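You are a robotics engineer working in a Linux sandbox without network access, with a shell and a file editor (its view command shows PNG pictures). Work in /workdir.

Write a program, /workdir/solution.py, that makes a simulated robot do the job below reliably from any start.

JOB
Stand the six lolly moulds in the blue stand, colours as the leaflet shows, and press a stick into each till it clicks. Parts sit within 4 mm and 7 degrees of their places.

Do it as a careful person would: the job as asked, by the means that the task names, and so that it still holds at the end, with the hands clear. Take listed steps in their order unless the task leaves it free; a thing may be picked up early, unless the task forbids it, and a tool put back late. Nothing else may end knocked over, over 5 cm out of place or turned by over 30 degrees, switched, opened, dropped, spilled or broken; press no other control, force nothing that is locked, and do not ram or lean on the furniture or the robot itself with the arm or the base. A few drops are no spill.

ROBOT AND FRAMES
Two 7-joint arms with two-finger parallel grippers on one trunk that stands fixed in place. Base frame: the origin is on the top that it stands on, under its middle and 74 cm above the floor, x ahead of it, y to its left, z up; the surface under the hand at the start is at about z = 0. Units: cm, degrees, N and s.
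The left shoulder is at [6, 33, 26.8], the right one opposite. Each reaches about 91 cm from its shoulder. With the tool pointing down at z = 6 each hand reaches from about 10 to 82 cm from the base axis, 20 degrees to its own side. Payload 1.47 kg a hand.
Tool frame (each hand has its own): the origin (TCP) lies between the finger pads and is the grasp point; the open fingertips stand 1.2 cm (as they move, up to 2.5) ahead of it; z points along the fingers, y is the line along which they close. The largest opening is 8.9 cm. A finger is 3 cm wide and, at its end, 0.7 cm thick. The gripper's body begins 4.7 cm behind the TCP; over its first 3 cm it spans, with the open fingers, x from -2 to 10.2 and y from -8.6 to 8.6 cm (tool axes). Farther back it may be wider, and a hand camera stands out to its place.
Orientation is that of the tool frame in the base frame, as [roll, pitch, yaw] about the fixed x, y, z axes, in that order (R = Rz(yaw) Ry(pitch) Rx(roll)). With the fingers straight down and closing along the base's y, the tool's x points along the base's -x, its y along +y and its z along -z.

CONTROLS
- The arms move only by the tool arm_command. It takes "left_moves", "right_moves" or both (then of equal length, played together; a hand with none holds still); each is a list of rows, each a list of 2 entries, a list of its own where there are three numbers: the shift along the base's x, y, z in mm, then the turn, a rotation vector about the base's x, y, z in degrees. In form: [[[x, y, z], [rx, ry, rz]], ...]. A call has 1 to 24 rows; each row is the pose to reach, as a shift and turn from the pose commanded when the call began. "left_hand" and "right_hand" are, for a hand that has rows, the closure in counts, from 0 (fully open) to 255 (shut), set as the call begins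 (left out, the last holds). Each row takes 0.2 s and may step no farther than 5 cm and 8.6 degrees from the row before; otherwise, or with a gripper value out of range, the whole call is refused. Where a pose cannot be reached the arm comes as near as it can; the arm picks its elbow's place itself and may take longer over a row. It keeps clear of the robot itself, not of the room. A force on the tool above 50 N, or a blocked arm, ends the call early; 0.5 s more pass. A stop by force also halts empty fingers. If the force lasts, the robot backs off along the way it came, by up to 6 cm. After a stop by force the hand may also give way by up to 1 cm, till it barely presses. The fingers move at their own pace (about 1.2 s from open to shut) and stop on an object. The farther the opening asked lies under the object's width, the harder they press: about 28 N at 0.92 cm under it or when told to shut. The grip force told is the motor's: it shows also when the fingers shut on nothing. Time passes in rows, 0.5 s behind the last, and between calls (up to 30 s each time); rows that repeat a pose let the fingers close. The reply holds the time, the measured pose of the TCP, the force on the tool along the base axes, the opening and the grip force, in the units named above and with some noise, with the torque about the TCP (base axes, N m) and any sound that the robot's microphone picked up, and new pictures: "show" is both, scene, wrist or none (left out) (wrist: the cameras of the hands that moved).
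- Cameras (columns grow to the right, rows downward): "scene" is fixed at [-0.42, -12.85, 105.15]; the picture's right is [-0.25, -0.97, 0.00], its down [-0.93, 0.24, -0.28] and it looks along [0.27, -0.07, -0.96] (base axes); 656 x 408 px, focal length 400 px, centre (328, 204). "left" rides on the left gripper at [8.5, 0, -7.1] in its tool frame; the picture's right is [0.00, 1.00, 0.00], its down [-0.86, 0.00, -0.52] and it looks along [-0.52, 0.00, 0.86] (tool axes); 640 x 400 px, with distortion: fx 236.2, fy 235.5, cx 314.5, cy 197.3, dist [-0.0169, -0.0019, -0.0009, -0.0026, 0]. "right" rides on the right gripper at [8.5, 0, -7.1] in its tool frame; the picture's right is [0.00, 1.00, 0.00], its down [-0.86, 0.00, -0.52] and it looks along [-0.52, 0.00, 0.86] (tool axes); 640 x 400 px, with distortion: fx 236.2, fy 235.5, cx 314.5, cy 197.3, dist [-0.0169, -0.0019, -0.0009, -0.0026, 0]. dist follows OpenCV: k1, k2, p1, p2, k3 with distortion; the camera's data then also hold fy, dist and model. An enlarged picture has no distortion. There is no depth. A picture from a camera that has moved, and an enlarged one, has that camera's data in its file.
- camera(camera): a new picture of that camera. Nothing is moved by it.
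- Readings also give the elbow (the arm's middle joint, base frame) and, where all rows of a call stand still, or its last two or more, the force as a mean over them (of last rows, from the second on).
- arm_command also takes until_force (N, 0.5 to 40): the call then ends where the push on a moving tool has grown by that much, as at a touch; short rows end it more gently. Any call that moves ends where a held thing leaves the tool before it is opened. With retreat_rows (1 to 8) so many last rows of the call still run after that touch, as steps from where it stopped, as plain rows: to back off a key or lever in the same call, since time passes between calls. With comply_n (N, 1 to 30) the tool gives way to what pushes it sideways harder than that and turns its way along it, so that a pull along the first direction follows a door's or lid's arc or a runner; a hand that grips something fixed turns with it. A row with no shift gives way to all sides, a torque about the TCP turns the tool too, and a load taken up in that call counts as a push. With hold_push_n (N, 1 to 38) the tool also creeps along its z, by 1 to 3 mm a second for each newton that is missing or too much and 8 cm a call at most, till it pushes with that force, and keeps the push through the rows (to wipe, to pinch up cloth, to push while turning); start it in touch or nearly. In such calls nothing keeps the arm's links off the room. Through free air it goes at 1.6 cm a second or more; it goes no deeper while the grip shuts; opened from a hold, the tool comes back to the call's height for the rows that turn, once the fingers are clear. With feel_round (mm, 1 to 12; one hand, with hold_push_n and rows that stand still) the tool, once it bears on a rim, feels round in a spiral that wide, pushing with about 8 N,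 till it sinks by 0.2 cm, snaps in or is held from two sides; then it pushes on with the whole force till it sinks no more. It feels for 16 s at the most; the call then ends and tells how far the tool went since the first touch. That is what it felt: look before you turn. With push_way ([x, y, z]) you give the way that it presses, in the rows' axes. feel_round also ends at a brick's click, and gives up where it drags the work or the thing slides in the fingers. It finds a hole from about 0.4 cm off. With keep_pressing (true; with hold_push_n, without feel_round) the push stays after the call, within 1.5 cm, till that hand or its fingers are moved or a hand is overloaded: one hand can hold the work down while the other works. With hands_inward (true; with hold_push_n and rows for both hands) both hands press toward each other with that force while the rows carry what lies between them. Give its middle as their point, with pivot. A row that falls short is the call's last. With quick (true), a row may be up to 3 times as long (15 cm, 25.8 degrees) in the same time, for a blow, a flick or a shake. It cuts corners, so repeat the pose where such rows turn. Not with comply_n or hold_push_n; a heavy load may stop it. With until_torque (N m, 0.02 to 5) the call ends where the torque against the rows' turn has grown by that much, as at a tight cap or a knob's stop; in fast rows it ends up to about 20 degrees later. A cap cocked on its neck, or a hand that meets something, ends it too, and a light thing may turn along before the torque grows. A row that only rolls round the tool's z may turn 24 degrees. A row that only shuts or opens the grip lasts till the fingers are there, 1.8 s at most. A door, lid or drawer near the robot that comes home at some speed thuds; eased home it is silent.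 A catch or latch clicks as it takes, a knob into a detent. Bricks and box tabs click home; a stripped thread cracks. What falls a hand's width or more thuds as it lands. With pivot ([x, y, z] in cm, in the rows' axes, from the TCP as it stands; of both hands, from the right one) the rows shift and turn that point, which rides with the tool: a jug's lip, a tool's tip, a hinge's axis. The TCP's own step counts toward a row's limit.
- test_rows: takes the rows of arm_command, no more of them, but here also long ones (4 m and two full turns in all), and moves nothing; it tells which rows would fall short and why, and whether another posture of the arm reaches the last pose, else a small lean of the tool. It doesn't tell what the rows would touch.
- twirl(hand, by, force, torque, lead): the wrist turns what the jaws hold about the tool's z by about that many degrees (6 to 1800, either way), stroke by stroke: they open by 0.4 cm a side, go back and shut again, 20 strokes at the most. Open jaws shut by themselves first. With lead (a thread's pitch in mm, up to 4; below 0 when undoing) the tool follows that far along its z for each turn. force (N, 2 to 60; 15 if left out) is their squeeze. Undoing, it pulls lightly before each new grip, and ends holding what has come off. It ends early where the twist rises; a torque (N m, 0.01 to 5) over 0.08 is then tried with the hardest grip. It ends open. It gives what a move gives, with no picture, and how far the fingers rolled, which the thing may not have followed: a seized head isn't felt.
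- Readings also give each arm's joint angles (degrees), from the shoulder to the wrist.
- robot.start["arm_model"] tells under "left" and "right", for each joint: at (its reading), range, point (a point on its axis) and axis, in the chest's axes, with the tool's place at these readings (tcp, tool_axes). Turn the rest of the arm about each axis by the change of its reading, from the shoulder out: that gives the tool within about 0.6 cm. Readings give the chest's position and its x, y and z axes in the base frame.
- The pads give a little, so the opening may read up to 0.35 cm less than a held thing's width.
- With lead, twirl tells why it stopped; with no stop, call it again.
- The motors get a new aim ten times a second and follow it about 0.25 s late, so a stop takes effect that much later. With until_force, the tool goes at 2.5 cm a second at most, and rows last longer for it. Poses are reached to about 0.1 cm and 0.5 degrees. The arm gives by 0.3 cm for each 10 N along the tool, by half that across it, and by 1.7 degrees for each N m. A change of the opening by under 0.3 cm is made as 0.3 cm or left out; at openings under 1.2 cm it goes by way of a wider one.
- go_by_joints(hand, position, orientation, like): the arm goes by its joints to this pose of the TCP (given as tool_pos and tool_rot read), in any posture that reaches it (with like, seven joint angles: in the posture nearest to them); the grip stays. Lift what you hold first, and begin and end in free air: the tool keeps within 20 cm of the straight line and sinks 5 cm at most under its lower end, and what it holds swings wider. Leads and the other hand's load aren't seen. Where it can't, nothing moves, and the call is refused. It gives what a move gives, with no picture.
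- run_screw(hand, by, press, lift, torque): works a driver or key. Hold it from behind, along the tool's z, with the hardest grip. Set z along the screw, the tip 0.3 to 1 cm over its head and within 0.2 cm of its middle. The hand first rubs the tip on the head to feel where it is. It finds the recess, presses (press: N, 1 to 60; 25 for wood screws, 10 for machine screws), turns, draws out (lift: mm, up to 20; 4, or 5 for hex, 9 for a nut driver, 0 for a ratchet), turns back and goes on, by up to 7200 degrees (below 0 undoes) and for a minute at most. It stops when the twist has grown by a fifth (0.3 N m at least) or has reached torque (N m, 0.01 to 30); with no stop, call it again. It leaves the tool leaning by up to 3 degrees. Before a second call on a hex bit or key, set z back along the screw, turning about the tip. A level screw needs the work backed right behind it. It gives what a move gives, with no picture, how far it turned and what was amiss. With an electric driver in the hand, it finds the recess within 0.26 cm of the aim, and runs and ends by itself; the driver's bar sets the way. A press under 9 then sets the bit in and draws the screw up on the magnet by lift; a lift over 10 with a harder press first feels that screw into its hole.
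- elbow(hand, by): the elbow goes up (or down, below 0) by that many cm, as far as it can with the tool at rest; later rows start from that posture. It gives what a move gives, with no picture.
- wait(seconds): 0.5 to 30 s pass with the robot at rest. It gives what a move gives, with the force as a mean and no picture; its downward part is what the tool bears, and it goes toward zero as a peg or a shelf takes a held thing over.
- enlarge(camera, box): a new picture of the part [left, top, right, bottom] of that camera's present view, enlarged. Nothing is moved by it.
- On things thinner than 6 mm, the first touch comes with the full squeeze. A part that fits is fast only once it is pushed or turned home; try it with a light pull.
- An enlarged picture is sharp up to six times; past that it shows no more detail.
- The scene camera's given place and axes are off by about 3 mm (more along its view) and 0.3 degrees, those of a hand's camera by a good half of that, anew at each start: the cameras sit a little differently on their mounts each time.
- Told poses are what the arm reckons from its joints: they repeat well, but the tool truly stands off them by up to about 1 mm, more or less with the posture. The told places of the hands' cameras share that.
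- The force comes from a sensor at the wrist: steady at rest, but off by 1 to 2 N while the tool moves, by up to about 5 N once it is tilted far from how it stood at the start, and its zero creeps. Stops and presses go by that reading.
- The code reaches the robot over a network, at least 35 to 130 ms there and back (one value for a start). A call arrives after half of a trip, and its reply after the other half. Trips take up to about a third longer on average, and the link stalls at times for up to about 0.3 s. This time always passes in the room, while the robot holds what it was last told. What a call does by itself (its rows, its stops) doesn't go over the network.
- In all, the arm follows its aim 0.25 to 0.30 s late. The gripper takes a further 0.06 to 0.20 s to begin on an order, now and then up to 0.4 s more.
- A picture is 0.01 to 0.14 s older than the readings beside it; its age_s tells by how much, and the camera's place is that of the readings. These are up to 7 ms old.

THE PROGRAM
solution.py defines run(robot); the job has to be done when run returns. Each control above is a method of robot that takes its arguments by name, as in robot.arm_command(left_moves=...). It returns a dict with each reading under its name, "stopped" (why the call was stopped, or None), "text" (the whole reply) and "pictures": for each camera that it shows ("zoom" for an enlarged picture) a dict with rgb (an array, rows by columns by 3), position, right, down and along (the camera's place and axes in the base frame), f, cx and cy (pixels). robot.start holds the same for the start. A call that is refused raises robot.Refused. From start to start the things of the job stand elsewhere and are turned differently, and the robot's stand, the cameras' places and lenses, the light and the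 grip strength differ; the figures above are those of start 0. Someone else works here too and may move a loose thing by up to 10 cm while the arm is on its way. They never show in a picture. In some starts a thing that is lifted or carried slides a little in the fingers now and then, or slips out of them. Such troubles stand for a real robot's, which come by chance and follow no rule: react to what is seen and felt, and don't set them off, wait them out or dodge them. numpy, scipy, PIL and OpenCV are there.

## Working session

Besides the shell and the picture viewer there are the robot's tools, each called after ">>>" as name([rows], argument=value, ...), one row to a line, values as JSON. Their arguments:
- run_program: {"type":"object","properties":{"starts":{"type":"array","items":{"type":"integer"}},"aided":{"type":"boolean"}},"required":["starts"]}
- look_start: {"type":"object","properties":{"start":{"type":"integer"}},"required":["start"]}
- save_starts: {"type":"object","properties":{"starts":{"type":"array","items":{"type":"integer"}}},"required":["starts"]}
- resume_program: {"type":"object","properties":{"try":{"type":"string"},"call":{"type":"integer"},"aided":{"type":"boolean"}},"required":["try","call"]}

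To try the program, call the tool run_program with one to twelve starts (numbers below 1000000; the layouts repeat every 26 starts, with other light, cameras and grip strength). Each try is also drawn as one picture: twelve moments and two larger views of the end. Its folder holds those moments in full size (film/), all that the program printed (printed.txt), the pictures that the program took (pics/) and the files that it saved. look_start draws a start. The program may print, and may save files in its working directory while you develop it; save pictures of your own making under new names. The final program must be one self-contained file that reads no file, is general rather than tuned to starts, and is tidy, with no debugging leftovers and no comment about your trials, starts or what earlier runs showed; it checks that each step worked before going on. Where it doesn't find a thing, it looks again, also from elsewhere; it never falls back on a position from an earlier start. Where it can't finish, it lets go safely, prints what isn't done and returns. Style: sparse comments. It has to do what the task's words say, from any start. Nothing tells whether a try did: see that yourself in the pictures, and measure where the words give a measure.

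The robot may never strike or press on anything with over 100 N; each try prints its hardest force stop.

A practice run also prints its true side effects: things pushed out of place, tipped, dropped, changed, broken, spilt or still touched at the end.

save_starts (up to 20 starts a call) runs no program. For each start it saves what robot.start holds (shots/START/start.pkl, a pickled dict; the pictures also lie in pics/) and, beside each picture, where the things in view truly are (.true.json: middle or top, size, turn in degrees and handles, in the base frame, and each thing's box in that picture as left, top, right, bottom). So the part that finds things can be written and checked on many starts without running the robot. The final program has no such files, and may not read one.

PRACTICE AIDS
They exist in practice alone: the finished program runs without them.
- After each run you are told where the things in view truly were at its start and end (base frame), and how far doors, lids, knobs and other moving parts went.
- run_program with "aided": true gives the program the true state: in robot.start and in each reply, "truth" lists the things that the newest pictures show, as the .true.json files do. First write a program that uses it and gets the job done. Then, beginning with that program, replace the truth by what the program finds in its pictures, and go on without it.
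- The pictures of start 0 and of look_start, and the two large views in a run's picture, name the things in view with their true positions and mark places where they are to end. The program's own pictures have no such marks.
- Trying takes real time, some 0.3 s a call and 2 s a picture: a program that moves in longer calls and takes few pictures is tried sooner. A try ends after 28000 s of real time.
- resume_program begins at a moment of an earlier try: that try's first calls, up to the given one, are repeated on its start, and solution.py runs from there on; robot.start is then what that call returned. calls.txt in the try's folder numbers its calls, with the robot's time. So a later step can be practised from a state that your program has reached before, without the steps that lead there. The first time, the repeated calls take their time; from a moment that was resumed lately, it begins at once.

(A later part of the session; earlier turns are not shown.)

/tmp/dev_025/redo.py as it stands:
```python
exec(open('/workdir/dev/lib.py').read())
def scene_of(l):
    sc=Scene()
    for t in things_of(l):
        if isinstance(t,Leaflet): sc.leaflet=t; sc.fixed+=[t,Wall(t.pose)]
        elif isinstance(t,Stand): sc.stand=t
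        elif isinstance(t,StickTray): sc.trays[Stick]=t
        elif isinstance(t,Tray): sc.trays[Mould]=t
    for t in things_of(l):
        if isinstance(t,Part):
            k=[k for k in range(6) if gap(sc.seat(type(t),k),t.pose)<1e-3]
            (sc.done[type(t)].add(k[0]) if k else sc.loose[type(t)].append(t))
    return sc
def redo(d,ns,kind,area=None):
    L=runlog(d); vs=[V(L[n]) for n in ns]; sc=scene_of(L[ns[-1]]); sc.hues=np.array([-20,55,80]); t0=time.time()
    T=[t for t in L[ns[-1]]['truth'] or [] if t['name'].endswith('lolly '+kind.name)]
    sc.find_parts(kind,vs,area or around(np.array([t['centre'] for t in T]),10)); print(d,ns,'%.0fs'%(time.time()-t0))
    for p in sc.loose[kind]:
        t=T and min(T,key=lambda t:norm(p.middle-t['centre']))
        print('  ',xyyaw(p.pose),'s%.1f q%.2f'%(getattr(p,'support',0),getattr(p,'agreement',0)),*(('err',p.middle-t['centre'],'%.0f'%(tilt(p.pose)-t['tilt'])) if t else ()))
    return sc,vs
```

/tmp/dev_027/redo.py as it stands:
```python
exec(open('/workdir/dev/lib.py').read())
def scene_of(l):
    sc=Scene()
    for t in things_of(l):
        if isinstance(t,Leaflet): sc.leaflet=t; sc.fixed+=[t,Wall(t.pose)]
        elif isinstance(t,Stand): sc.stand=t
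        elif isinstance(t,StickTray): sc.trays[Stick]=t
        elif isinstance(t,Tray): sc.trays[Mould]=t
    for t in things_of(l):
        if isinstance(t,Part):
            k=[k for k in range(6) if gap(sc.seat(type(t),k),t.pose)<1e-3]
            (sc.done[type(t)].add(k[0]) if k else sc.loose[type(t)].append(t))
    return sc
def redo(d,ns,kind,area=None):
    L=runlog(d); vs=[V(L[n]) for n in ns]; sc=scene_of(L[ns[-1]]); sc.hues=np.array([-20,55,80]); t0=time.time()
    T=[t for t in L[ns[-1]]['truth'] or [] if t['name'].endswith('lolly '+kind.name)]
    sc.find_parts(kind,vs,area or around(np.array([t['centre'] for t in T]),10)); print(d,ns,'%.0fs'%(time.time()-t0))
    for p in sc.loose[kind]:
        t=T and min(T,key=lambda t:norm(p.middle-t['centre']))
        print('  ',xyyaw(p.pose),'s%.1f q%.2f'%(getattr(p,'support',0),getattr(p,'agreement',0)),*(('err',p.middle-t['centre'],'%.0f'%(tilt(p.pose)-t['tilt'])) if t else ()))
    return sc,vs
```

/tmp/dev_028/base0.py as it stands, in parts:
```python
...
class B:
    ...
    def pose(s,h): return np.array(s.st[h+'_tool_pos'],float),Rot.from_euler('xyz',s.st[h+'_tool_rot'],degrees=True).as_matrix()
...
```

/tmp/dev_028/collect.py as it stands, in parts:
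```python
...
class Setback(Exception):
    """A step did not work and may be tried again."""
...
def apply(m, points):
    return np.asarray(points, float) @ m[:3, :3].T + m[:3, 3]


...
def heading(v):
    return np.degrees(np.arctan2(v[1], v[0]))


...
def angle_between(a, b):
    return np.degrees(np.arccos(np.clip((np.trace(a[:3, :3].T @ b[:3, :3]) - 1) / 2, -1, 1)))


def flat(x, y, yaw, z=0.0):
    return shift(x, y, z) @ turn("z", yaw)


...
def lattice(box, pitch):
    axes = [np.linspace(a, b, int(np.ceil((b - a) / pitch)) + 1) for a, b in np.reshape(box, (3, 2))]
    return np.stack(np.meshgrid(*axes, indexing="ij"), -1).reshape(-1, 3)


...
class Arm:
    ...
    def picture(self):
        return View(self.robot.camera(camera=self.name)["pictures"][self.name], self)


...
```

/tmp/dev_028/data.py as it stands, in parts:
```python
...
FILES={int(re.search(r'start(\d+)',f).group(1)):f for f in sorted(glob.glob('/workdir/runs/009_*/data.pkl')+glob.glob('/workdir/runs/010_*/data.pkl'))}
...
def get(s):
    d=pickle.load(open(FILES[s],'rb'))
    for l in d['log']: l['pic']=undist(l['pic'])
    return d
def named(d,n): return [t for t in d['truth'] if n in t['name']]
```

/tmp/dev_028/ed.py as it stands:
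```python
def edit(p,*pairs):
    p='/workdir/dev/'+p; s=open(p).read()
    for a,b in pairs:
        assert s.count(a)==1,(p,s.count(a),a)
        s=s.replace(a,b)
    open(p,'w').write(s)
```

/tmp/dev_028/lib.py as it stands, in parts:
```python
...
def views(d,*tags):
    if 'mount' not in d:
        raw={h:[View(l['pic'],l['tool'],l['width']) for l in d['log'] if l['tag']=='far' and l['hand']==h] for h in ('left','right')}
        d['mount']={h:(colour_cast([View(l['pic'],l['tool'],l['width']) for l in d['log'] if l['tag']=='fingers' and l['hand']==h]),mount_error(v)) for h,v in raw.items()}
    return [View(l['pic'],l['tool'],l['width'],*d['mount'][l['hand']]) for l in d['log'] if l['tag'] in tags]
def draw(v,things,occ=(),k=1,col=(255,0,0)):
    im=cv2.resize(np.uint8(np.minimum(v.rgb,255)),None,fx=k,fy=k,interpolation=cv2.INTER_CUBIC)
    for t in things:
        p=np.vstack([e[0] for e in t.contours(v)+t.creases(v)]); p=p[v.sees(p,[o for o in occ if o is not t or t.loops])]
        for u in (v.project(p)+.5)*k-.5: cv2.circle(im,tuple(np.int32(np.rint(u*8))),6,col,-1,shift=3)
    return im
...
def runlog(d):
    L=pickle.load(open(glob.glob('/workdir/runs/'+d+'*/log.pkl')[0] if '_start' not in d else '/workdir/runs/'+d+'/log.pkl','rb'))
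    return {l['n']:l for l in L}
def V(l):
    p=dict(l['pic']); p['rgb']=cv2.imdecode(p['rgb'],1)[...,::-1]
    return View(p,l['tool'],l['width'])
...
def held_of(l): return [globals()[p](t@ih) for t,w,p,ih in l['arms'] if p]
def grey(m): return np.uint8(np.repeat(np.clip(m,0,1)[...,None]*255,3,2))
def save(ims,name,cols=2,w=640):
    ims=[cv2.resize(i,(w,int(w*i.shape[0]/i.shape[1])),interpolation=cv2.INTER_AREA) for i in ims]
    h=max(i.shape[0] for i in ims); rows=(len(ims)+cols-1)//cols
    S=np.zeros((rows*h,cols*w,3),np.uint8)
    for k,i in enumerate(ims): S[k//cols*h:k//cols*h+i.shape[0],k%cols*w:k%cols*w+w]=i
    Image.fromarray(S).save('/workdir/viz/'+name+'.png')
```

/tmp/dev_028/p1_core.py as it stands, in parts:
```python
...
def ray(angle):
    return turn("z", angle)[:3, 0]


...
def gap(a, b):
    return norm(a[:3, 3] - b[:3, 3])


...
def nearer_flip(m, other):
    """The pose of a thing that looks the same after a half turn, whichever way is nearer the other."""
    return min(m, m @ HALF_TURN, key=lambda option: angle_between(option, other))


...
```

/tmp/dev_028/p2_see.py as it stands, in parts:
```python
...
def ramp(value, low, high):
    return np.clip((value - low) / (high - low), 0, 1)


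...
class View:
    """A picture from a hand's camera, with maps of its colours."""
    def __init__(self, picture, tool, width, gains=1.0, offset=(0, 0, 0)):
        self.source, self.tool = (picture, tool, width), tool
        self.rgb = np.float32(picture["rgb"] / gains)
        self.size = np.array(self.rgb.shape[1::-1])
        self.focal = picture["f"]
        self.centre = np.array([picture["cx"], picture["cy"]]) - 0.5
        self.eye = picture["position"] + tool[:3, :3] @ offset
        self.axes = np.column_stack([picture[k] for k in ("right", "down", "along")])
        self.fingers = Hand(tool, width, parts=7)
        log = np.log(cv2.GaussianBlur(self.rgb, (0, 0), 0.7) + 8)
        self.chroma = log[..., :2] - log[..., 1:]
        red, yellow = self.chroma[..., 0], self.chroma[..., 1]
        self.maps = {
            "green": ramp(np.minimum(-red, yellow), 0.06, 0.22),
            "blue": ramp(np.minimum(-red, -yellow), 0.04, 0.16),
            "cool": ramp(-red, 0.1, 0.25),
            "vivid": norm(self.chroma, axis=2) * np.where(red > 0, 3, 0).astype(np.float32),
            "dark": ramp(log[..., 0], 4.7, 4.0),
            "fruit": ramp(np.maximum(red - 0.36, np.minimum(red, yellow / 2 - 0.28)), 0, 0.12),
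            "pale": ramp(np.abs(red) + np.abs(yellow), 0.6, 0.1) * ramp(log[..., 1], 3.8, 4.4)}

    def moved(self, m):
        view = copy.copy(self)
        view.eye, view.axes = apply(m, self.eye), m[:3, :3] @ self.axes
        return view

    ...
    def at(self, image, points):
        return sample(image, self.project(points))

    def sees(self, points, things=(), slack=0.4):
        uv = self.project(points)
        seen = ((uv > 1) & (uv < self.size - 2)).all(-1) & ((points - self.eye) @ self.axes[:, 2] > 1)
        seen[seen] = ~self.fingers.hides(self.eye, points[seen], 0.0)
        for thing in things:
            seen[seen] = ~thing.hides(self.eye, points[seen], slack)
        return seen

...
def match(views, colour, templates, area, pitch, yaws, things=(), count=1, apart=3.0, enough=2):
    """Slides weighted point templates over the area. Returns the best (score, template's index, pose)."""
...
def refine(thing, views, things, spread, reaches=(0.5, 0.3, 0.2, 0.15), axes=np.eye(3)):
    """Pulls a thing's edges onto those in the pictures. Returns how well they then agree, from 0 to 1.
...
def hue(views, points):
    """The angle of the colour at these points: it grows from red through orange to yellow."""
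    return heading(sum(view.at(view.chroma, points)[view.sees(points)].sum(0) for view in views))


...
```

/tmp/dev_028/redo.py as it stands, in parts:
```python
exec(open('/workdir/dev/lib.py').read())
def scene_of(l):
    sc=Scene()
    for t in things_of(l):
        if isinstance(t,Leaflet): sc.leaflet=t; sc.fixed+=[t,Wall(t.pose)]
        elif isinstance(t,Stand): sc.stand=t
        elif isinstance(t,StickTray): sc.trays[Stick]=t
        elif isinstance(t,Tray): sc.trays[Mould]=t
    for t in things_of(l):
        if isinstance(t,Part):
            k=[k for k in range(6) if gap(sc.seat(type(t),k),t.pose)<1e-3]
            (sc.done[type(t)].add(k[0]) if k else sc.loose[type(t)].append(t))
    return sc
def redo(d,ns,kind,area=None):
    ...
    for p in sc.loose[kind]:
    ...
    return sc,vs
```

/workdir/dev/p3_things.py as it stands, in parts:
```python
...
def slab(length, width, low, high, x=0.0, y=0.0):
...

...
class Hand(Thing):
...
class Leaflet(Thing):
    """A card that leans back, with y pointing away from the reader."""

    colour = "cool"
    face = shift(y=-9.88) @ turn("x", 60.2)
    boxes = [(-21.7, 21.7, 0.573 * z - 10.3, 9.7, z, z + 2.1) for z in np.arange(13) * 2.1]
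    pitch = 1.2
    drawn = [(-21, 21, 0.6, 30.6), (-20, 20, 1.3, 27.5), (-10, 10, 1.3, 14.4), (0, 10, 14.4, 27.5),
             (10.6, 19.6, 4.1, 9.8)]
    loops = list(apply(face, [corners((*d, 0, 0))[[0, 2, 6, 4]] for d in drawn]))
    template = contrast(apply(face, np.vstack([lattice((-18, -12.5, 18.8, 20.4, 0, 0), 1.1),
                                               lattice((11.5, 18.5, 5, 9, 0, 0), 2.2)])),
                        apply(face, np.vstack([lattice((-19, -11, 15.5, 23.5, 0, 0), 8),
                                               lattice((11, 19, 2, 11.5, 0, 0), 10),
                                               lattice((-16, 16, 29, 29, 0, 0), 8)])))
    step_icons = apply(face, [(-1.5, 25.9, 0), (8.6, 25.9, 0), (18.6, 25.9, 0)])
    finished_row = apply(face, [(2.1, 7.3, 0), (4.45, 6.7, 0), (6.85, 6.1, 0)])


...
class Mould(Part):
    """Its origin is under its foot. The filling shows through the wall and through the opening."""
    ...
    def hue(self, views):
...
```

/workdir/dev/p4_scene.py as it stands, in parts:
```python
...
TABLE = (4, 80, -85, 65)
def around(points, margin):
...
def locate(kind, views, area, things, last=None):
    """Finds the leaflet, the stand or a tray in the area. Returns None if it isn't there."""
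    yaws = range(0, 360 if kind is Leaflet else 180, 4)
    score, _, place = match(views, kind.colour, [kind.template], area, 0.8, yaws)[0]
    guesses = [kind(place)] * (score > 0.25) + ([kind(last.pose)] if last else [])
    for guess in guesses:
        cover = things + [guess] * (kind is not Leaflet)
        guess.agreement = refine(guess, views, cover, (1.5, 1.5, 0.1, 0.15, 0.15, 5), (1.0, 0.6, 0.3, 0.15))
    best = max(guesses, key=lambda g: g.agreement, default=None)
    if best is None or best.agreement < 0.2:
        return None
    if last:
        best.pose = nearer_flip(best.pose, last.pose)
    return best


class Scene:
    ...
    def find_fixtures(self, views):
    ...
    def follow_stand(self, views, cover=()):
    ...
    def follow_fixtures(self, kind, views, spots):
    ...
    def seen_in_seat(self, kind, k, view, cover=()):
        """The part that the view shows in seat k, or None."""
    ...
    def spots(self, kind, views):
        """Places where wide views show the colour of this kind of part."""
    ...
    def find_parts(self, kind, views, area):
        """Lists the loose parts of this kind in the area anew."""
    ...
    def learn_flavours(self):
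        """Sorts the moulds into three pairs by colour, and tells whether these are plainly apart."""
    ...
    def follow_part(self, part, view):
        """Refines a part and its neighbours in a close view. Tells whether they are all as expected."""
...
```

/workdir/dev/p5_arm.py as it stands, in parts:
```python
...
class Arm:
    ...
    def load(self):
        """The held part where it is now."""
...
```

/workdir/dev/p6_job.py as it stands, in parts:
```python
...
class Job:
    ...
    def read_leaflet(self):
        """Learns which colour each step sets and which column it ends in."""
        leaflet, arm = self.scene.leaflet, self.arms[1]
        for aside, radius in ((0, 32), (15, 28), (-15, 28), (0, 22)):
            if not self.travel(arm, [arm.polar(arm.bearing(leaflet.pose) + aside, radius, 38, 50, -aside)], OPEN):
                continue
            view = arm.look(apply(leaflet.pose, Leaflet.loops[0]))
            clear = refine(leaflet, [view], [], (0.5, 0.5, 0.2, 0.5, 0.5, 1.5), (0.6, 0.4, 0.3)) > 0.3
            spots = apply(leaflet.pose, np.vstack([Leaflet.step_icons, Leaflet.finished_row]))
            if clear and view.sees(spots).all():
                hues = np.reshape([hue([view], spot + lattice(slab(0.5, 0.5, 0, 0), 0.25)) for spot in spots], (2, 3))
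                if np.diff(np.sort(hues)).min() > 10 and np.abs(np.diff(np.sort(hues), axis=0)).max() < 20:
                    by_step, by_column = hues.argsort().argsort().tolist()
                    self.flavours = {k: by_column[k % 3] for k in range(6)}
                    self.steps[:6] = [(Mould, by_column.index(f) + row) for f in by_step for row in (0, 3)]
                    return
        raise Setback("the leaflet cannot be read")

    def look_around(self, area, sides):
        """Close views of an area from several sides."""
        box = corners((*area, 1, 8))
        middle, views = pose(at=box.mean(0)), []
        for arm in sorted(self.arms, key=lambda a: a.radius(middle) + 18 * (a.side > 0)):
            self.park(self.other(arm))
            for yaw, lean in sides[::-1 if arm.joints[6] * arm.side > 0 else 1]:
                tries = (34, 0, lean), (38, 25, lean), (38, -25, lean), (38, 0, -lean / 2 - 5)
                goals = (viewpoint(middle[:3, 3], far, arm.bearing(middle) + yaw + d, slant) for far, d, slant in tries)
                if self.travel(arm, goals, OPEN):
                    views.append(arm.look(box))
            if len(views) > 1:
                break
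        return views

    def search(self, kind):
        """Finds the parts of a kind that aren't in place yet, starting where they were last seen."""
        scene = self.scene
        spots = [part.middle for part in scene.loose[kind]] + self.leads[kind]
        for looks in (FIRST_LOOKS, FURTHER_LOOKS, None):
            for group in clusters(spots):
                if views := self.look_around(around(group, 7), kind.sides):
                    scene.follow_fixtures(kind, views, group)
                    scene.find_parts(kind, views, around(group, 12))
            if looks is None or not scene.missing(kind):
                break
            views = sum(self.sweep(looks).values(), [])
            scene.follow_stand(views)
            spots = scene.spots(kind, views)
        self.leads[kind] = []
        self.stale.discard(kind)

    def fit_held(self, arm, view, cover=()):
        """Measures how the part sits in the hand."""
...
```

```bash
cd /workdir && python - <<'EOF'
exec(open('dev/redo.py').read())
L=runlog('029_start116'); print(list(L)[:14])
ims=[]
for n in (34,37,40):
    v=V(L[n]); ims+= [np.uint8(np.minimum(v.rgb,255)), grey(v.maps['fruit'])]
    for name,p in (('mango top',(28.1,4,7.6)),('mango side',(28.1,4,3.5)),('mango2 top',(43.7,-10.4,7.6)),('mango2 side',(43.7,-10.4,3.5)),('carrot',(42.4,0.1,7.6)),('table',(22,8,0)),('table2',(25,-14,0))):
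        p=np.array([p],float); print(n,name,v.at(v.rgb,p).round(),v.at(v.chroma,p).round(2),v.at(v.maps['fruit'],p))
save(ims,'s116b',cols=2,w=560)
EOF
```

```text
[6, 10, 16, 19, 22, 25, 29, 34, 37, 40, 46, 49, 55, 58]
34 mango top [[244. 254. 255.]] [[-0.04 -0.  ]] [0.]
34 mango side [[237. 182.  77.]] [[0.25 0.8 ]] [0.97]
34 mango2 top [[245. 250.  62.]] [[-0.02  1.3 ]] [0.]
34 mango2 side [[244. 250.  62.]] [[-0.02  1.3 ]] [0.]
34 carrot [[244. 170.  65.]] [[0.36 0.89]] [1.]
34 table [[235. 221. 194.]] [[0.04 0.11]] [0.]
34 table2 [[243. 217. 171.]] [[0.1  0.23]] [0.]
37 mango top [[244. 250.  92.]] [[-0.02  0.95]] [0.]
37 mango side [[245. 245.  85.]] [[-0.  1.]] [0.]
37 mango2 top [[244. 230.  59.]] [[0.06 1.27]] [0.47]
37 mango2 side [[237. 209. 162.]] [[0.12 0.26]] [0.]
37 carrot [[245. 157.  57.]] [[0.43 0.93]] [1.]
37 table [[245. 221. 183.]] [[0.1  0.18]] [0.]
37 table2 [[239. 203. 159.]] [[0.15 0.23]] [0.]
40 mango top [[244. 242.  71.]] [[0.01 1.14]] [0.09]
40 mango side [[245. 236.  63.]] [[0.04 1.22]] [0.31]
40 mango2 top [[242. 191.  52.]] [[0.23 1.2 ]] [1.]
40 mango2 side [[244. 194.  61.]] [[0.22 1.06]] [1.]
40 carrot [[246. 147.  53.]] [[0.49 0.94]] [1.]
40 table [[242. 202. 156.]] [[0.18 0.25]] [0.]
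40 table2 [[235. 198. 153.]] [[0.16 0.24]] [0.]
```

View /workdir/viz/s116b.png

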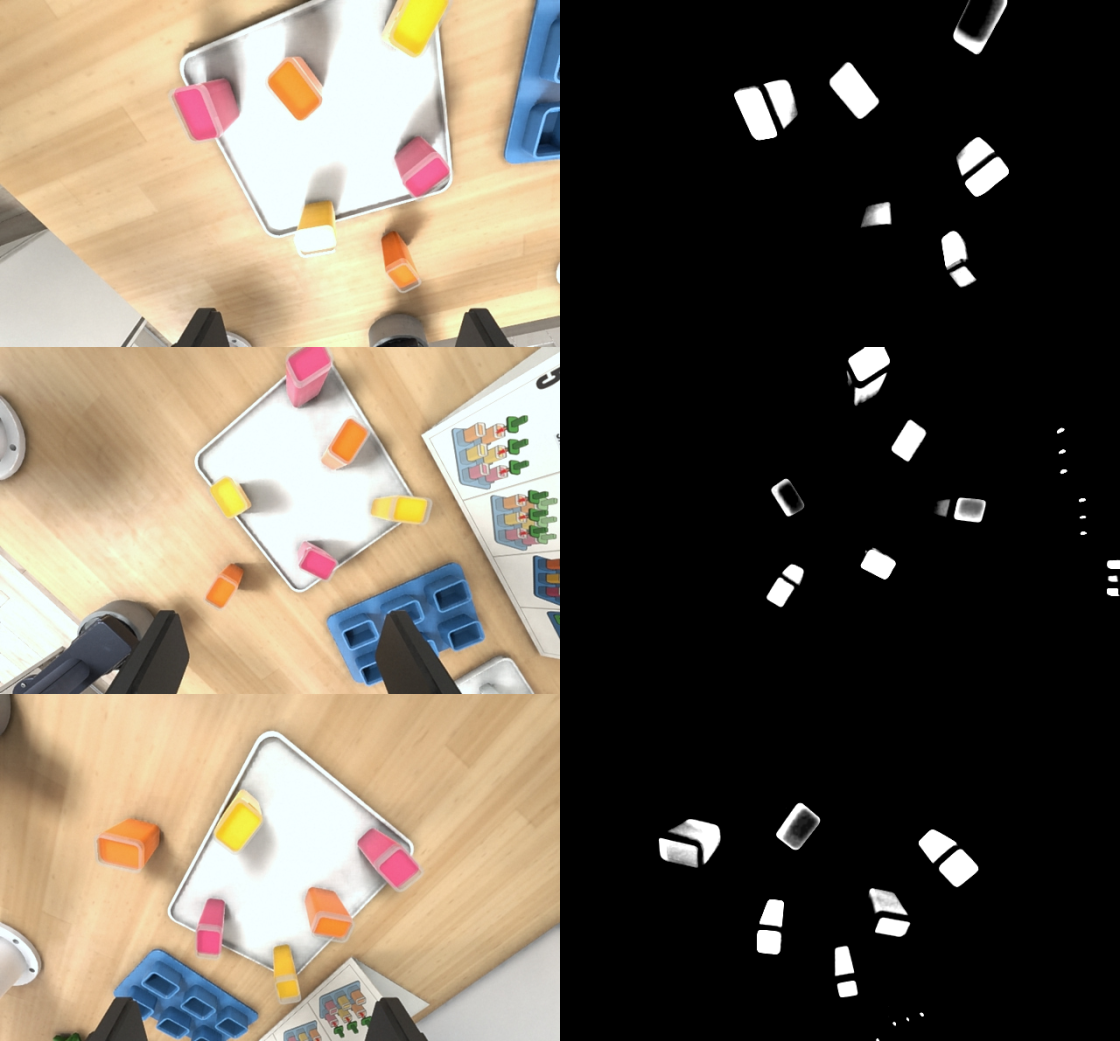

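>>> save_starts(starts=[200,201,202,203,204,205,206,207,208,209,210,211,212,213,214,215,216,217,218,219])

```text
shots/200: start.pkl, pics/000_scene.true.json, pics/000_right.true.json, pics/000_left.true.json
shots/201: start.pkl, pics/000_scene.true.json, pics/000_right.true.json, pics/000_left.true.json
shots/202: start.pkl, pics/000_scene.true.json, pics/000_right.true.json, pics/000_left.true.json
shots/203: start.pkl, pics/000_scene.true.json, pics/000_right.true.json, pics/000_left.true.json
shots/204: start.pkl, pics/000_scene.true.json, pics/000_right.true.json, pics/000_left.true.json
shots/205: start.pkl, pics/000_scene.true.json, pics/000_right.true.json, pics/000_left.true.json
shots/206: start.pkl, pics/000_scene.true.json, pics/000_right.true.json, pics/000_left.true.json
shots/207: start.pkl, pics/000_scene.true.json, pics/000_right.true.json, pics/000_left.true.json
shots/208: start.pkl, pics/000_scene.true.json, pics/000_right.true.json, pics/000_left.true.json
shots/209: start.pkl, pics/000_scene.true.json, pics/000_right.true.json, pics/000_left.true.json
shots/210: start.pkl, pics/000_scene.true.json, pics/000_right.true.json, pics/000_left.true.json
shots/211: start.pkl, pics/000_scene.true.json, pics/000_right.true.json, pics/000_left.true.json
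shots/212: start.pkl, pics/000_scene.true.json, pics/000_right.true.json, pics/000_left.true.json
shots/213: start.pkl, pics/000_scene.true.json, pics/000_right.true.json, pics/000_left.true.json
shots/214: start.pkl, pics/000_scene.true.json, pics/000_right.true.json, pics/000_left.true.json
shots/215: start.pkl, pics/000_scene.true.json, pics/000_right.true.json, pics/000_left.true.json
shots/216: start.pkl, pics/000_scene.true.json, pics/000_right.true.json, pics/000_left.true.json
shots/217: start.pkl, pics/000_scene.true.json, pics/000_right.true.json, pics/000_left.true.json
shots/218: start.pkl, pics/000_scene.true.json, pics/000_right.true.json, pics/000_left.true.json
shots/219: start.pkl, pics/000_scene.true.json, pics/000_right.true.json, pics/000_left.true.json
```

```bash
cd /workdir && cat > dev/camstats.py <<'EOF'
import glob,re,numpy as np,cv2,sys
rows={}
for f in glob.glob('/workdir/runs/*/pics/000_left.png')+glob.glob('/workdir/shots/*/pics/*left.png'):
    n=int(re.search(r'(?:start|shots/)(\d+)/',f).group(1))
    for h in ('left','right'):
        if (n,h) in rows: continue
        im=cv2.imread(f.replace('left.png',h+'.png'))[...,::-1].astype(np.float32)
        g=np.median(im[-6:,260:380],axis=(0,1)); top=im[:230]
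        grey=im.mean(2); noise=np.median(np.abs(grey-cv2.medianBlur(np.uint8(grey),3))[:230].mean(1))
        rows[n,h]=(*g,np.median(top[...,1]),(top[...,0]>248).mean(),noise)
K=list(rows); A=np.array([rows[k] for k in K]); print(len(K),'cameras')
def show(name,v,fmt='%.2f'):
    o=np.argsort(v); print(name,'pct',np.percentile(v,[2,10,50,90,98]).round(2)); 
    print('   low ',*['%d%s:'%(K[i][0],K[i][1][0])+fmt%v[i] for i in o[:7]]); print('   high',*['%d%s:'%(K[i][0],K[i][1][0])+fmt%v[i] for i in o[::-1][:7]])
show('housing',A[:,1],'%.0f'); show('scene',A[:,3],'%.0f'); show('clipped',A[:,4]); show('r/g',A[:,0]/A[:,1]); show('b/g',A[:,2]/A[:,1]); show('noise',A[:,5])
print({k:np.round(rows[k],2).tolist() for k in K if k[0] in (116,43)})
EOF
python dev/camstats.py; du -sh shots runs; df -h /workdir | tail -1
```

```text
190 cameras
housing pct [142.   152.   182.5  217.   242.32]
   low  219r:129 8r:130 116l:141 121l:142 14r:142 211l:143 59l:146
   high 25r:255 19r:255 210r:253 43r:247 40r:241 213r:238 27l:235
scene pct [100.78 112.   135.   159.   183.  ]
   low  8l:92 41l:94 57l:97 213l:100 24l:101 19l:101 81l:104
   high 25r:194 40r:185 52r:184 19r:183 201r:183 0r:177 116r:171
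clipped pct [0.   0.   0.   0.02 0.11]
   low  58r:0.00 58l:0.00 3r:0.00 3l:0.00 14l:0.00 61l:0.00 52l:0.00
   high 40r:0.24 25r:0.20 121l:0.15 116r:0.13 0r:0.10 36l:0.08 27l:0.08
r/g pct [0.94 0.98 1.02 1.08 1.12]
   low  123r:0.76 43r:0.91 83r:0.91 113l:0.93 61l:0.94 10r:0.95 203l:0.95
   high 121l:1.19 45l:1.16 21r:1.13 116l:1.12 6r:1.12 214r:1.12 20l:1.11
b/g pct [0.89 0.93 0.98 1.03 1.05]
   low  121l:0.82 21r:0.88 45l:0.89 46r:0.89 219r:0.89 116l:0.89 42l:0.90
   high 123r:1.17 41l:1.06 83r:1.06 61l:1.05 29r:1.05 16r:1.04 61r:1.04
noise pct [0.6  0.67 1.02 1.39 1.59]
   low  201r:0.54 30r:0.55 44l:0.57 83r:0.60 52r:0.60 218r:0.61 15r:0.62
   high 28l:2.02 118l:1.99 212l:1.63 42r:1.61 20l:1.58 113l:1.57 36r:1.56
{(116, 'left'): [158.5, 141.0, 126.0, 146.0, 0.0, 0.74], (116, 'right'): [215.0, 205.0, 202.0, 171.0, 0.13, 0.76], (43, 'left'): [199.0, 196.0, 195.0, 147.0, 0.0, 0.78], (43, 'right'): [224.0, 247.0, 255.0, 146.0, 0.0, 0.65]}
154M	shots
4.2G	runs
/dev/vda        252G  5.8G   76G   8% /
```

```bash
cd /workdir && cat > /tmp/hue.py <<'EOF'
exec(open('/workdir/dev/lib.py').read())
import collections
WORLDS=pickle.load(open('dev/worlds.pkl','rb'))
R=collections.defaultdict(list)
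top=lattice(slab(1.6,.8,7.3,7.3),.4); body=lattice(slab(1.6,.8,1.5,7.3),.6)
tab=[]
for s in FILES:
    d=get(s); vs=views(d,'moulds'); ms=[Mould(p) for p,_ in WORLDS[s%26]['moulds']]
    T=named(d,'lolly mould'); names=[min(T,key=lambda t:norm(m.middle-t['centre']))['name'][:5] for m in ms]
    gains,off=d['mount']['right']
    tab.append(np.median([v.source[0]['rgb'][::8,::8,1] for v in vs][0]))
    for g in (0.55,1,1.3,1.6):
        ws=[]
        for v in vs:
            p=dict(v.source[0]); p['rgb']=np.uint8(np.minimum(p['rgb']*float(g),255)); w=View(p,*v.source[1:],gains,off); w.burnt=np.float32(ramp(p['rgb'][...,0].astype(float),235,250)); ws.append(w)
        for m,n in zip(ms,names):
            R[g,'old',n].append(m.hue(ws))
            for tag,pts in (('top',top),('body',body)):
                P=apply(m.pose,pts); tot=0
                for w in ws:
                    c=w.at(w.chroma,P); b=w.at(w.burnt,P); c[:,0]=np.where(b>.5,np.maximum(c[:,0],.2*ramp(c[:,1],.3,.7)),c[:,0])
                    f=ramp(np.maximum(c[:,0]-.36,np.minimum(c[:,0],c[:,1]/2-.28)),0,.12)
                    tot=tot+(c*((1.03-b)*(f+.01)*w.sees(P,[o for o in ms if o is not m]))[:,None]).sum(0)
                R[g,tag,n].append(heading(tot))
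print('median green of views',np.round(tab))
for g in (0.55,1,1.3,1.6):
    for tag in ('old','top','body'):
        print(g,tag,*['%s %s'%(n,np.percentile(R[g,tag,n],[0,50,100]).round()) for n in ('berry','carro','mango')])
EOF
python /tmp/hue.py
```

```text
median green of views [147. 157. 147. 108. 127. 119. 146. 119. 151. 127. 123. 141. 135. 119. 132. 160. 127. 144. 141. 129. 134. 177. 127.]
0.55 old berry [-23. -19. -17.] carro [43. 53. 59.] mango [74. 78. 81.]
0.55 top berry [-23. -19. -17.] carro [48. 53. 59.] mango [76. 79. 81.]
0.55 body berry [-23. -18. -14.] carro [47. 52. 61.] mango [75. 78. 81.]
1 old berry [-23. -20. -17.] carro [44. 54. 60.] mango [75. 79. 82.]
1 top berry [-23. -20. -17.] carro [48. 54. 60.] mango [76. 79. 81.]
1 body berry [-23. -18. -13.] carro [46. 53. 58.] mango [75. 78. 80.]
1.3 old berry [-24. -20. -17.] carro [50. 57. 73.] mango [75. 82. 92.]
1.3 top berry [-23. -20. -17.] carro [51. 57. 71.] mango [76. 80. 82.]
1.3 body berry [-23. -17.  -8.] carro [36. 49. 72.] mango [66. 77. 82.]
1.6 old berry [-31. -22. -17.] carro [54. 66. 87.] mango [77. 88. 94.]
1.6 top berry [-30. -22. -17.] carro [55. 66. 79.] mango [76. 81. 82.]
1.6 body berry [-26. -17.  -9.] carro [40. 55. 80.] mango [72. 80. 82.]
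```

```bash
cd /workdir && python - <<'EOF'
exec(open('dev/ed.py').read())
edit('p2_see.py',
("""        red, yellow = self.chroma[..., 0], self.chroma[..., 1]
        self.maps = {
""","""        red, yellow = self.chroma[..., 0], self.chroma[..., 1]
        # Where bright light burns the red channel out, a strong yellow is redder than it looks.
        self.burnt = ramp(np.float32(picture["rgb"][..., 0]), 235, 250)
        red += self.burnt * ramp(yellow, 0.3, 0.7) * np.maximum(0.2 - red, 0)
        self.maps = {
"""),
("""    return heading(sum(view.at(view.chroma, points)[view.sees(points)].sum(0) for view in views))
""","""    return heading(sum(view.sees(points) * (1.03 - view.at(view.burnt, points)) @ view.at(view.chroma, points)
                       for view in views))
"""))
edit('p6_job.py',
('''    def look_around(self, area, sides):
        """Close views of an area from several sides."""
''','''    def look_around(self, area, sides, both):
        """Close views of an area from several sides, by both hands if asked or if the first one's are poor."""
'''),
("""            if len(views) > 1:
                break
""","""            if not both and len(views) > 1 and np.mean([view.burnt.mean() for view in views]) < 0.3:
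                break
"""),
("self.look_around(around(group, 7), kind.sides):","self.look_around(around(group, 7), kind.sides, both=looks is None):"))
EOF
cat > dev/stress.py <<'EOF'
"""Replays the seeing of logged runs with the pictures made brighter or darker. stress.py RUNGLOB level"""
import os
os.environ['OMP_NUM_THREADS']=os.environ['OPENBLAS_NUM_THREADS']='1'
exec(open('/workdir/dev/redo.py').read())
cv2.setNumThreads(1)
rng=np.random.default_rng(0)
def stress(name,level):
    L=runlog(name); ns=list(L); lines=open('/workdir/runs/%s/log.txt'%name).read().splitlines()
    nm,ns_=[int(next(x for x in lines if ' found '+k in x).split()[0][1:]) for k in ('mould','stick')]
    far,leaf=ns[:6],ns[6]; mv=[n for n in ns if leaf<n<=nm]; sv=[n for n in ns if nm<n<=ns_]
    dec=lambda n:cv2.imdecode(L[n]['pic']['rgb'],1)[...,::-1]
    base=np.median([np.median(dec(n)[...,1]) for n in mv]); g=level/base if level else 1
    def W(n):
        p=dict(L[n]['pic']); im=dec(n)*float(g)
        if g<1: im=im+rng.normal(size=im.shape)*2
        p['rgb']=np.uint8(np.clip(im,0,255)); return View(p,L[n]['tool'],L[n]['width'])
    bad=[]; ref=scene_of(L[next(n for n in ns if n>ns_)])
    sc=Scene(); fv=[W(n) for n in far]
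    if not sc.find_fixtures(fv): print(name,'NO FIXTURES',sc.leaflet is not None); sc=scene_of(L[leaf])
    elif gap(sc.stand.pose,ref.stand.pose)>1 or gap(sc.leaflet.pose,ref.leaflet.pose)>2.5: bad.append('fixtures off')
    v=W(leaf); lf=sc.leaflet
    q=refine(lf,[v],[],(0.5,0.5,0.2,0.5,0.5,1.5),(0.6,0.4,0.3))
    hs=np.reshape([hue([v],s+lattice(slab(.5,.5,0,0),.25)) for s in apply(lf.pose,np.vstack([Leaflet.step_icons,Leaflet.finished_row]))],(2,3))
    if not(q>.3 and np.diff(np.sort(hs)).min()>10 and np.abs(np.diff(np.sort(hs),axis=0)).max()<20 and (hs.argsort().argsort()==(1,2,0)).all()): bad.append('leaflet q%.2f %s'%(q,hs.round().tolist()))
    for kind,vs in ((Mould,mv),(Stick,sv)):
        sp=sc.spots(kind,fv); T=[p.middle for p in ref.loose[kind]]
        if not sp or max(min(norm((s-t)[:2]) for s in sp) for t in T)>7: bad.append('spots '+kind.name)
        vs=[W(n) for n in vs]
        if kind is Mould: burnt=np.mean([v.burnt.mean() for v in vs])
        sc.follow_fixtures(kind,vs,T); sc.find_parts(kind,vs,around(T,12))
        if kind not in sc.trays or gap(sc.trays[kind].pose,ref.trays[kind].pose)>.5: bad.append('tray %s %s'%(kind.name,kind in sc.trays))
        err=[min([gap(p.pose,r.pose)+angle_between(nearer_flip(p.pose,r.pose),r.pose)/20 for p in sc.loose[kind]],default=9) for r in ref.loose[kind]]
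        if max(err)>.7: bad.append('%s %s'%(kind.name,np.round(err,1)))
    if not sc.learn_flavours(): bad.append('flavours')
    shades=np.sort([m.shade for m in sc.loose[Mould]]).round()
    for x in lines:
        m=re.match(r'#(\d+) (follow|held|stand|seat) (\w+) (\w*)',x)
        if not m or int(m[1])<=ns_ or int(m[1]) not in L: continue
        n=int(m[1]); l=L[n]; s=scene_of(l); v=W(n)
        if m[2]=='follow' and m[4]=='True':
            kind=Mould if m[3]=='mould' else Stick; at=np.array(re.search(r'\((\S+) (\S+) (\S+) ',x).groups(),float)
            p=min(s.loose[kind],key=lambda p:norm(p.pose[:3,3]-at))
            if not s.follow_part(p,v) or norm(p.pose[:3,3]-at)>.3: bad.append('#%d follow %s q%.2f d%.2f'%(n,kind.name,p.agreement,norm(p.pose[:3,3]-at)))
        if m[2]=='held':
            t,w,p,ih=l['arms'][m[3]=='right']; kind=globals()[p]; cover=[Hand(t,w)] if l['hand']!=m[3] else []
            after=L[next(k for k in ns if k>n)]['arms'][m[3]=='right'][3]
            arm=type('A',(),dict(holds=lambda s:True,tool=t,in_hand=ih,grasp=type('G',(),dict(site=m[4])),part=kind(t@ih),load=lambda s:[s.part]))()
            j=Job.__new__(Job); j.scene=s
            try:
                j.fit_held(arm,v,cover)
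                if gap(arm.in_hand,after)>.35 or angle_between(arm.in_hand,after)>5: bad.append('#%d held %s %s d%.2f a%.0f'%(n,p,m[4],gap(arm.in_hand,after),angle_between(arm.in_hand,after)))
            except Setback: bad.append('#%d held %s unseen'%(n,p))
        if m[2]=='stand' and m[3]=='True':
            at=np.array(re.search(r'\((\S+) (\S+) (\S+) ',x).groups(),float)
            if not s.follow_stand([v],held_of(l)) or norm((s.stand.pose[:3,3]-at)[:2])>.2: bad.append('#%d stand %.2f'%(n,norm((s.stand.pose[:3,3]-at)[:2])))
        if m[2]=='seat' and 'None' not in x:
            s.follow_stand([v],held_of(l))
            if not s.seen_in_seat(Mould if m[3]=='mould' else Stick,int(m[4]),v,held_of(l)): bad.append('#%d seat %s'%(n,m[3]))
    print(name,'base %.0f burnt %.2f'%(base,burnt),shades,*['\n    '+b for b in bad[:8]],flush=True)
for d in sorted(glob.glob('/workdir/runs/'+sys.argv[1])): stress(os.path.basename(d),float(sys.argv[2]))
EOF
python - <<'EOF'
exec(open('/workdir/dev/redo.py').read())
L=runlog('029_start116')
for n in (46,130): print([t for t,_ in L[min(k for k in L if k>=n)]['things']])
EOF
(timeout 570 python dev/stress.py '027_start5[0-8]' 220 > /tmp/s1.txt 2>&1 & timeout 570 python dev/stress.py '027_start5[0-8]' 65 > /tmp/s2.txt 2>&1; wait; cat /tmp/s1.txt; echo DARK; cat /tmp/s2.txt)
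```

```text
['Trunk', 'Leaflet', 'Wall', 'Stand', 'Tray', 'Mould', 'Mould', 'Mould', 'Mould', 'Mould']
['Trunk', 'Leaflet', 'Wall', 'Stand', 'Tray', 'StickTray', 'Mould', 'Mould', 'Mould', 'Mould', 'Mould', 'Stick', 'Stick', 'Stick', 'Stick', 'Stick', 'Stick']
027_start50 base 133 burnt 0.62 [-26. -23.  71.  72.  81.  81.] 
    leaflet q0.30 [[78.0, 62.0, 90.0], [121.0, -51.0, -146.0]] 
    #157 seat mould
027_start51 NO FIXTURES False
027_start51 base 127 burnt 0.59 [-24. -20.  65.  67.  82.  82.] 
    #353 stand 0.24
027_start52 NO FIXTURES False
027_start52 base 132 burnt 0.61 [-21. -20.  62.  68.  81.  82.] 
    leaflet q0.28 [[31.0, 73.0, -12.0], [-115.0, -161.0, -66.0]] 
    #338 stand 0.38
027_start54 NO FIXTURES False
027_start54 base 120 burnt 0.57 [-23. -22.  65.  67.  80.  80.]
027_start58 NO FIXTURES False
027_start58 base 138 burnt 0.61 [-27. -24.  67.  72.  81.  82.] 
    leaflet q0.32 [[32.0, 70.0, -13.0], [2.0, 78.0, -29.0]]
DARK
027_start50 base 133 burnt 0.00 [-20. -20.  55.  56.  79.  79.]
027_start51 base 127 burnt 0.00 [-19. -19.  52.  54.  75.  79.]
027_start52 base 132 burnt 0.00 [-19. -19.  45.  53.  79.  79.] 
    #338 stand 0.39
027_start54 base 120 burnt 0.00 [-21. -20.  54.  56.  78.  78.]
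027_start58 base 138 burnt 0.00 [-21. -21.  43.  52.  79.  80.]
```

```bash
cd /workdir && cat > /tmp/lf.py <<'EOF'
exec(open('/workdir/dev/redo.py').read())
ims=[]
for name,gs in (('029_start116',(1,)),('027_start51',(1,1.3,1.5,1.7)),('027_start52',(1,1.3,1.5,1.7)),('027_start50',(1,1.5,1.7))):
    L=runlog(name); ns=list(L); ref=scene_of(L[ns[8]])
    for g in gs:
        def W(n):
            p=dict(L[n]['pic']); p['rgb']=np.uint8(np.clip(cv2.imdecode(p['rgb'],1)[...,::-1]*float(g),0,255)); return View(p,L[n]['tool'],L[n]['width'])
        fv=[W(n) for n in ns[:6]]
        score,_,place=match(fv,'cool',[Leaflet.template],TABLE,.8,range(0,360,4))[0]
        lf=Leaflet(place); q=refine(lf,fv,[],(1.5,1.5,.1,.15,.15,5),(1,.6,.3,.15))
        v=W(ns[6]); l2=Leaflet(lf.pose); q2=refine(l2,[v],[],(0.5,0.5,0.2,0.5,0.5,1.5),(0.6,0.4,0.3))
        hs=np.reshape([hue([v],s+lattice(slab(.5,.5,0,0),.25)) for s in apply(l2.pose,np.vstack([Leaflet.step_icons,Leaflet.finished_row]))],(2,3))
        print(name,g,'paper',np.median(v.rgb[...,1]).round(),'score %.2f off %.1f q %.2f off %.2f | q2 %.2f off %.2f'%(score,gap(place,ref.leaflet.pose),q,gap(lf.pose,ref.leaflet.pose),q2,gap(l2.pose,ref.leaflet.pose)),hs.round().tolist())
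        if g in (1.5,) or '116' in name: ims+= [draw(v,[l2])]
save(ims,'lf')
EOF
python /tmp/lf.py
```

```text
029_start116 1 paper 237.0 score 0.80 off 0.3 q 0.26 off 0.16 | q2 0.53 off 0.00 [[35.0, 72.0, -14.0], [34.0, 72.0, -13.0]]
027_start51 1 paper 146.0 score 0.77 off 0.7 q 0.26 off 0.33 | q2 0.56 off 0.02 [[36.0, 72.0, -13.0], [34.0, 71.0, -11.0]]
027_start51 1.3 paper 189.0 score 0.78 off 0.7 q 0.26 off 0.32 | q2 0.57 off 0.00 [[36.0, 73.0, -13.0], [34.0, 71.0, -11.0]]
027_start51 1.5 paper 219.0 score 0.78 off 0.7 q 0.23 off 0.34 | q2 0.57 off 0.01 [[37.0, 73.0, -13.0], [34.0, 71.0, -11.0]]
027_start51 1.7 paper 248.0 score 0.78 off 0.7 q 0.20 off 0.74 | q2 0.46 off 0.02 [[37.0, 73.0, -14.0], [35.0, 71.0, -12.0]]
027_start52 1 paper 166.0 score 0.80 off 0.3 q 0.26 off 0.48 | q2 0.60 off 0.00 [[33.0, 71.0, -14.0], [32.0, 71.0, -9.0]]
027_start52 1.3 paper 215.0 score 0.80 off 0.3 q 0.21 off 0.65 | q2 0.53 off 0.06 [[33.0, 71.0, -14.0], [31.0, 71.0, -11.0]]
027_start52 1.5 paper 249.0 score 0.80 off 0.3 q 0.15 off 0.72 | q2 0.30 off 0.63 [[31.0, 70.0, -11.0], [-65.0, 142.0, -59.0]]
027_start52 1.7 paper 255.0 score 0.80 off 0.3 q 0.13 off 1.38 | q2 0.26 off 1.47 [[0.0, 88.0, 0.0], [-148.0, -131.0, -147.0]]
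027_start50 1 paper 185.0 score 0.80 off 0.5 q 0.36 off 0.26 | q2 0.68 off 0.01 [[36.0, 72.0, -14.0], [35.0, 72.0, -12.0]]
027_start50 1.5 paper 255.0 score 0.82 off 0.5 q 0.25 off 0.28 | q2 0.44 off 0.04 [[37.0, 72.0, -15.0], [35.0, 72.0, -13.0]]
027_start50 1.7 paper 255.0 score 0.82 off 0.5 q 0.19 off 1.24 | q2 0.30 off 1.42 [[75.0, 90.0, 90.0], [-147.0, -132.0, -147.0]]
```

View /workdir/viz/lf.png

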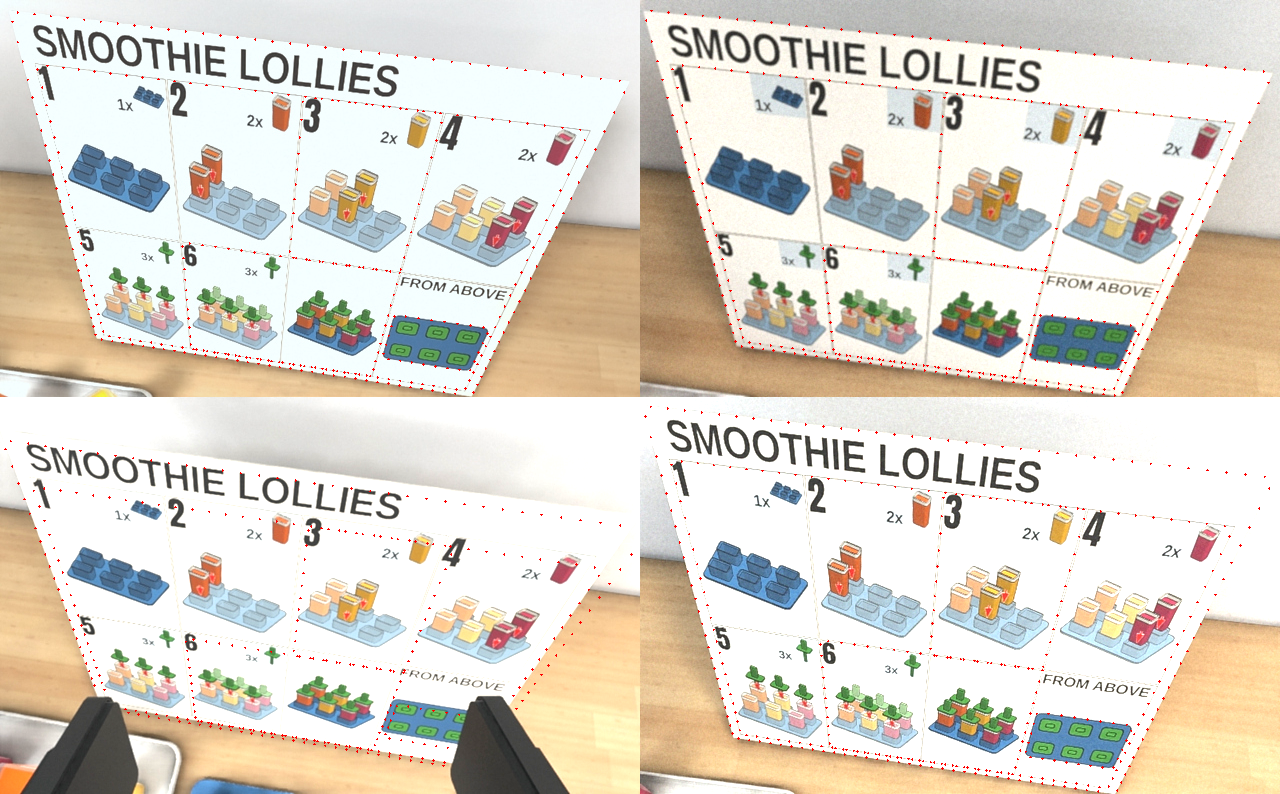

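```bash
cd /workdir && python - <<'EOF'
exec(open('dev/ed.py').read())
edit('p3_things.py',
("""    step_icons = apply(face, [(-1.5, 25.9, 0), (8.6, 25.9, 0), (18.6, 25.9, 0)])
    finished_row = apply(face, [(2.1, 7.3, 0), (4.45, 6.7, 0), (6.85, 6.1, 0)])
""",'''    step_icons = [slab(4.4, 4.4, 0, 0, x, 25.9) for x in (-1.5, 8.6, 18.6)]
    finished = (0, 10, 3.5, 11, 0, 0)

    def fillings(self, view, window):
        """The x and the hue of each spot in the window that has the colour of a filling."""
        spots = lattice(window, 0.2)
        points = apply(self.pose @ self.face, spots)
        filled = view.sees(points) & (view.at(view.maps["fruit"], points) > 0.5)
        return spots[filled, 0], heading(view.at(view.chroma, points)[filled].T)

    def read(self, view):
        """The colours, numbered by hue, in the order of the steps and of the columns. None if they are unclear."""
        icons = [self.fillings(view, window)[1] for window in self.step_icons]
        if min(map(len, icons)) < 15:
            return None
        hues = np.array([np.median(icon) for icon in icons])
        xs, shades = self.fillings(view, self.finished)
        columns = [xs[np.abs(shades - own) < 10] for own in np.sort(hues)]
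        if min(map(len, columns)) < 10:
            return None
        middles = np.array([np.median(column) for column in columns])
        if np.diff(np.sort(middles)).min() < 1.2:
            return None
        return hues.argsort().argsort().tolist(), middles.argsort().tolist()
'''))
edit('p4_scene.py',
("""    if best is None or best.agreement < 0.2:
        return None
""","""    if best is None or best.agreement < 0.2:
        return Leaflet(place) if kind is Leaflet and score > 0.55 else None
"""))
s=open('dev/p6_job.py').read()
a=s.index("            clear = refine(leaflet"); b=s.index('        raise Setback("the leaflet cannot be read")')
s=s[:a]+'''            moved = copy.copy(leaflet)
            if refine(moved, [view], [], (0.5, 0.5, 0.2, 0.5, 0.5, 1.5), (0.6, 0.4, 0.3)) > 0.38:
                leaflet.pose = moved.pose
            if reading := leaflet.read(view):
                by_step, by_column = reading
                self.flavours = {k: by_column[k % 3] for k in range(6)}
                self.steps[:6] = [(Mould, by_column.index(f) + row) for f in by_step for row in (0, 3)]
                return
'''+s[b:]
open('dev/p6_job.py','w').write(s)
s=open('dev/stress.py').read()
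a=s.index("    q=refine(lf,"); b=s.index("    for kind,vs in ((Mould,mv)")
s=s[:a]+'''    mv_=copy.copy(lf)
    if refine(mv_,[v],[],(0.5,0.5,0.2,0.5,0.5,1.5),(0.6,0.4,0.3))>.38: lf.pose=mv_.pose
    if lf.read(v)!=([1,2,0],[1,2,0]): bad.append('leaflet %s'%(lf.read(v),))
'''+s[b:]
s=s.replace("        if g<1: im=","        if 'blur' in sys.argv: im=cv2.GaussianBlur(im,(0,0),1.1)\n        if 'noise' in sys.argv: im=im+rng.normal(size=im.shape)*6\n        for k,c in (('warm',(1.07,1,.92)),('cool',(.93,1,1.08)),('green',(.95,1,.95)),('pink',(1.05,1,1.05))):\n            if k in sys.argv: im=im*c\n        if g<1: im=")
open('dev/stress.py','w').write(s)
EOF
cat > /tmp/lf2.py <<'EOF'
exec(open('/workdir/dev/redo.py').read())
rng=np.random.default_rng(0)
for d in sorted(glob.glob('runs/02[579]_start*')):
    name=os.path.basename(d); L=runlog(name); ns=list(L); ref=scene_of(L[ns[8]]); l=L[ns[6]]; out=[]; base=cv2.imdecode(l['pic']['rgb'],1)[...,::-1]
    for g in (.5,1,1.4,1.7,(1.08,1,.9),(.92,1,1.1)):
        p=dict(l['pic']); p['rgb']=np.uint8(np.clip(base*np.float32(g),0,255)); v=View(p,l['tool'],l['width']); ok=wrong=0
        for k in range(8):
            lf=Leaflet(ref.leaflet.pose@flat(*(ray(rng.uniform(0,360))[:2]*(k>0)*.9),rng.normal()*1.2*(k>0))); r=lf.read(v)
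            ok+=r==([1,2,0],[1,2,0]); wrong+=r not in (None,([1,2,0],[1,2,0]))
        out.append('%d/%d'%(ok,wrong))
    print(name,*out)
EOF
python /tmp/lf2.py
```

```text
025_start34 0/0 8/0 8/0 8/0 8/0 0/0
025_start35 8/0 8/0 8/0 8/0 8/0 8/0
025_start36 8/0 8/0 8/0 8/0 8/0 8/0
025_start37 8/0 8/0 8/0 8/0 8/0 8/0
025_start38 8/0 8/0 8/0 8/0 8/0 8/0
025_start40 8/0 8/0 8/0 8/0 8/0 8/0
025_start41 8/0 8/0 8/0 8/0 8/0 8/0
025_start42 8/0 8/0 8/0 8/0 8/0 8/0
025_start43 0/0 8/0 8/0 8/0 8/0 0/0
025_start44 8/0 8/0 8/0 8/0 8/0 8/0
025_start45 8/0 8/0 8/0 8/0 8/0 8/0
025_start46 8/0 8/0 8/0 8/0 8/0 8/0
027_start47 8/0 8/0 8/0 8/0 8/0 8/0
027_start50 8/0 8/0 8/0 8/0 8/0 8/0
027_start51 8/0 8/0 8/0 8/0 8/0 8/0
027_start52 8/0 8/0 8/0 8/0 8/0 8/0
027_start54 8/0 8/0 8/0 8/0 8/0 8/0
027_start58 8/0 8/0 8/0 8/0 8/0 8/0
027_start59 8/0 8/0 8/0 8/0 8/0 8/0
027_start65 8/0 8/0 8/0 8/0 8/0 8/0
027_start79 8/0 8/0 8/0 8/0 8/0 8/0
027_start81 8/0 8/0 8/0 8/0 8/0 8/0
027_start82 8/0 8/0 8/0 8/0 8/0 8/0
027_start83 8/0 8/0 8/0 8/0 8/0 8/0
029_start116 8/0 8/0 8/0 4/0 8/0 8/0
```

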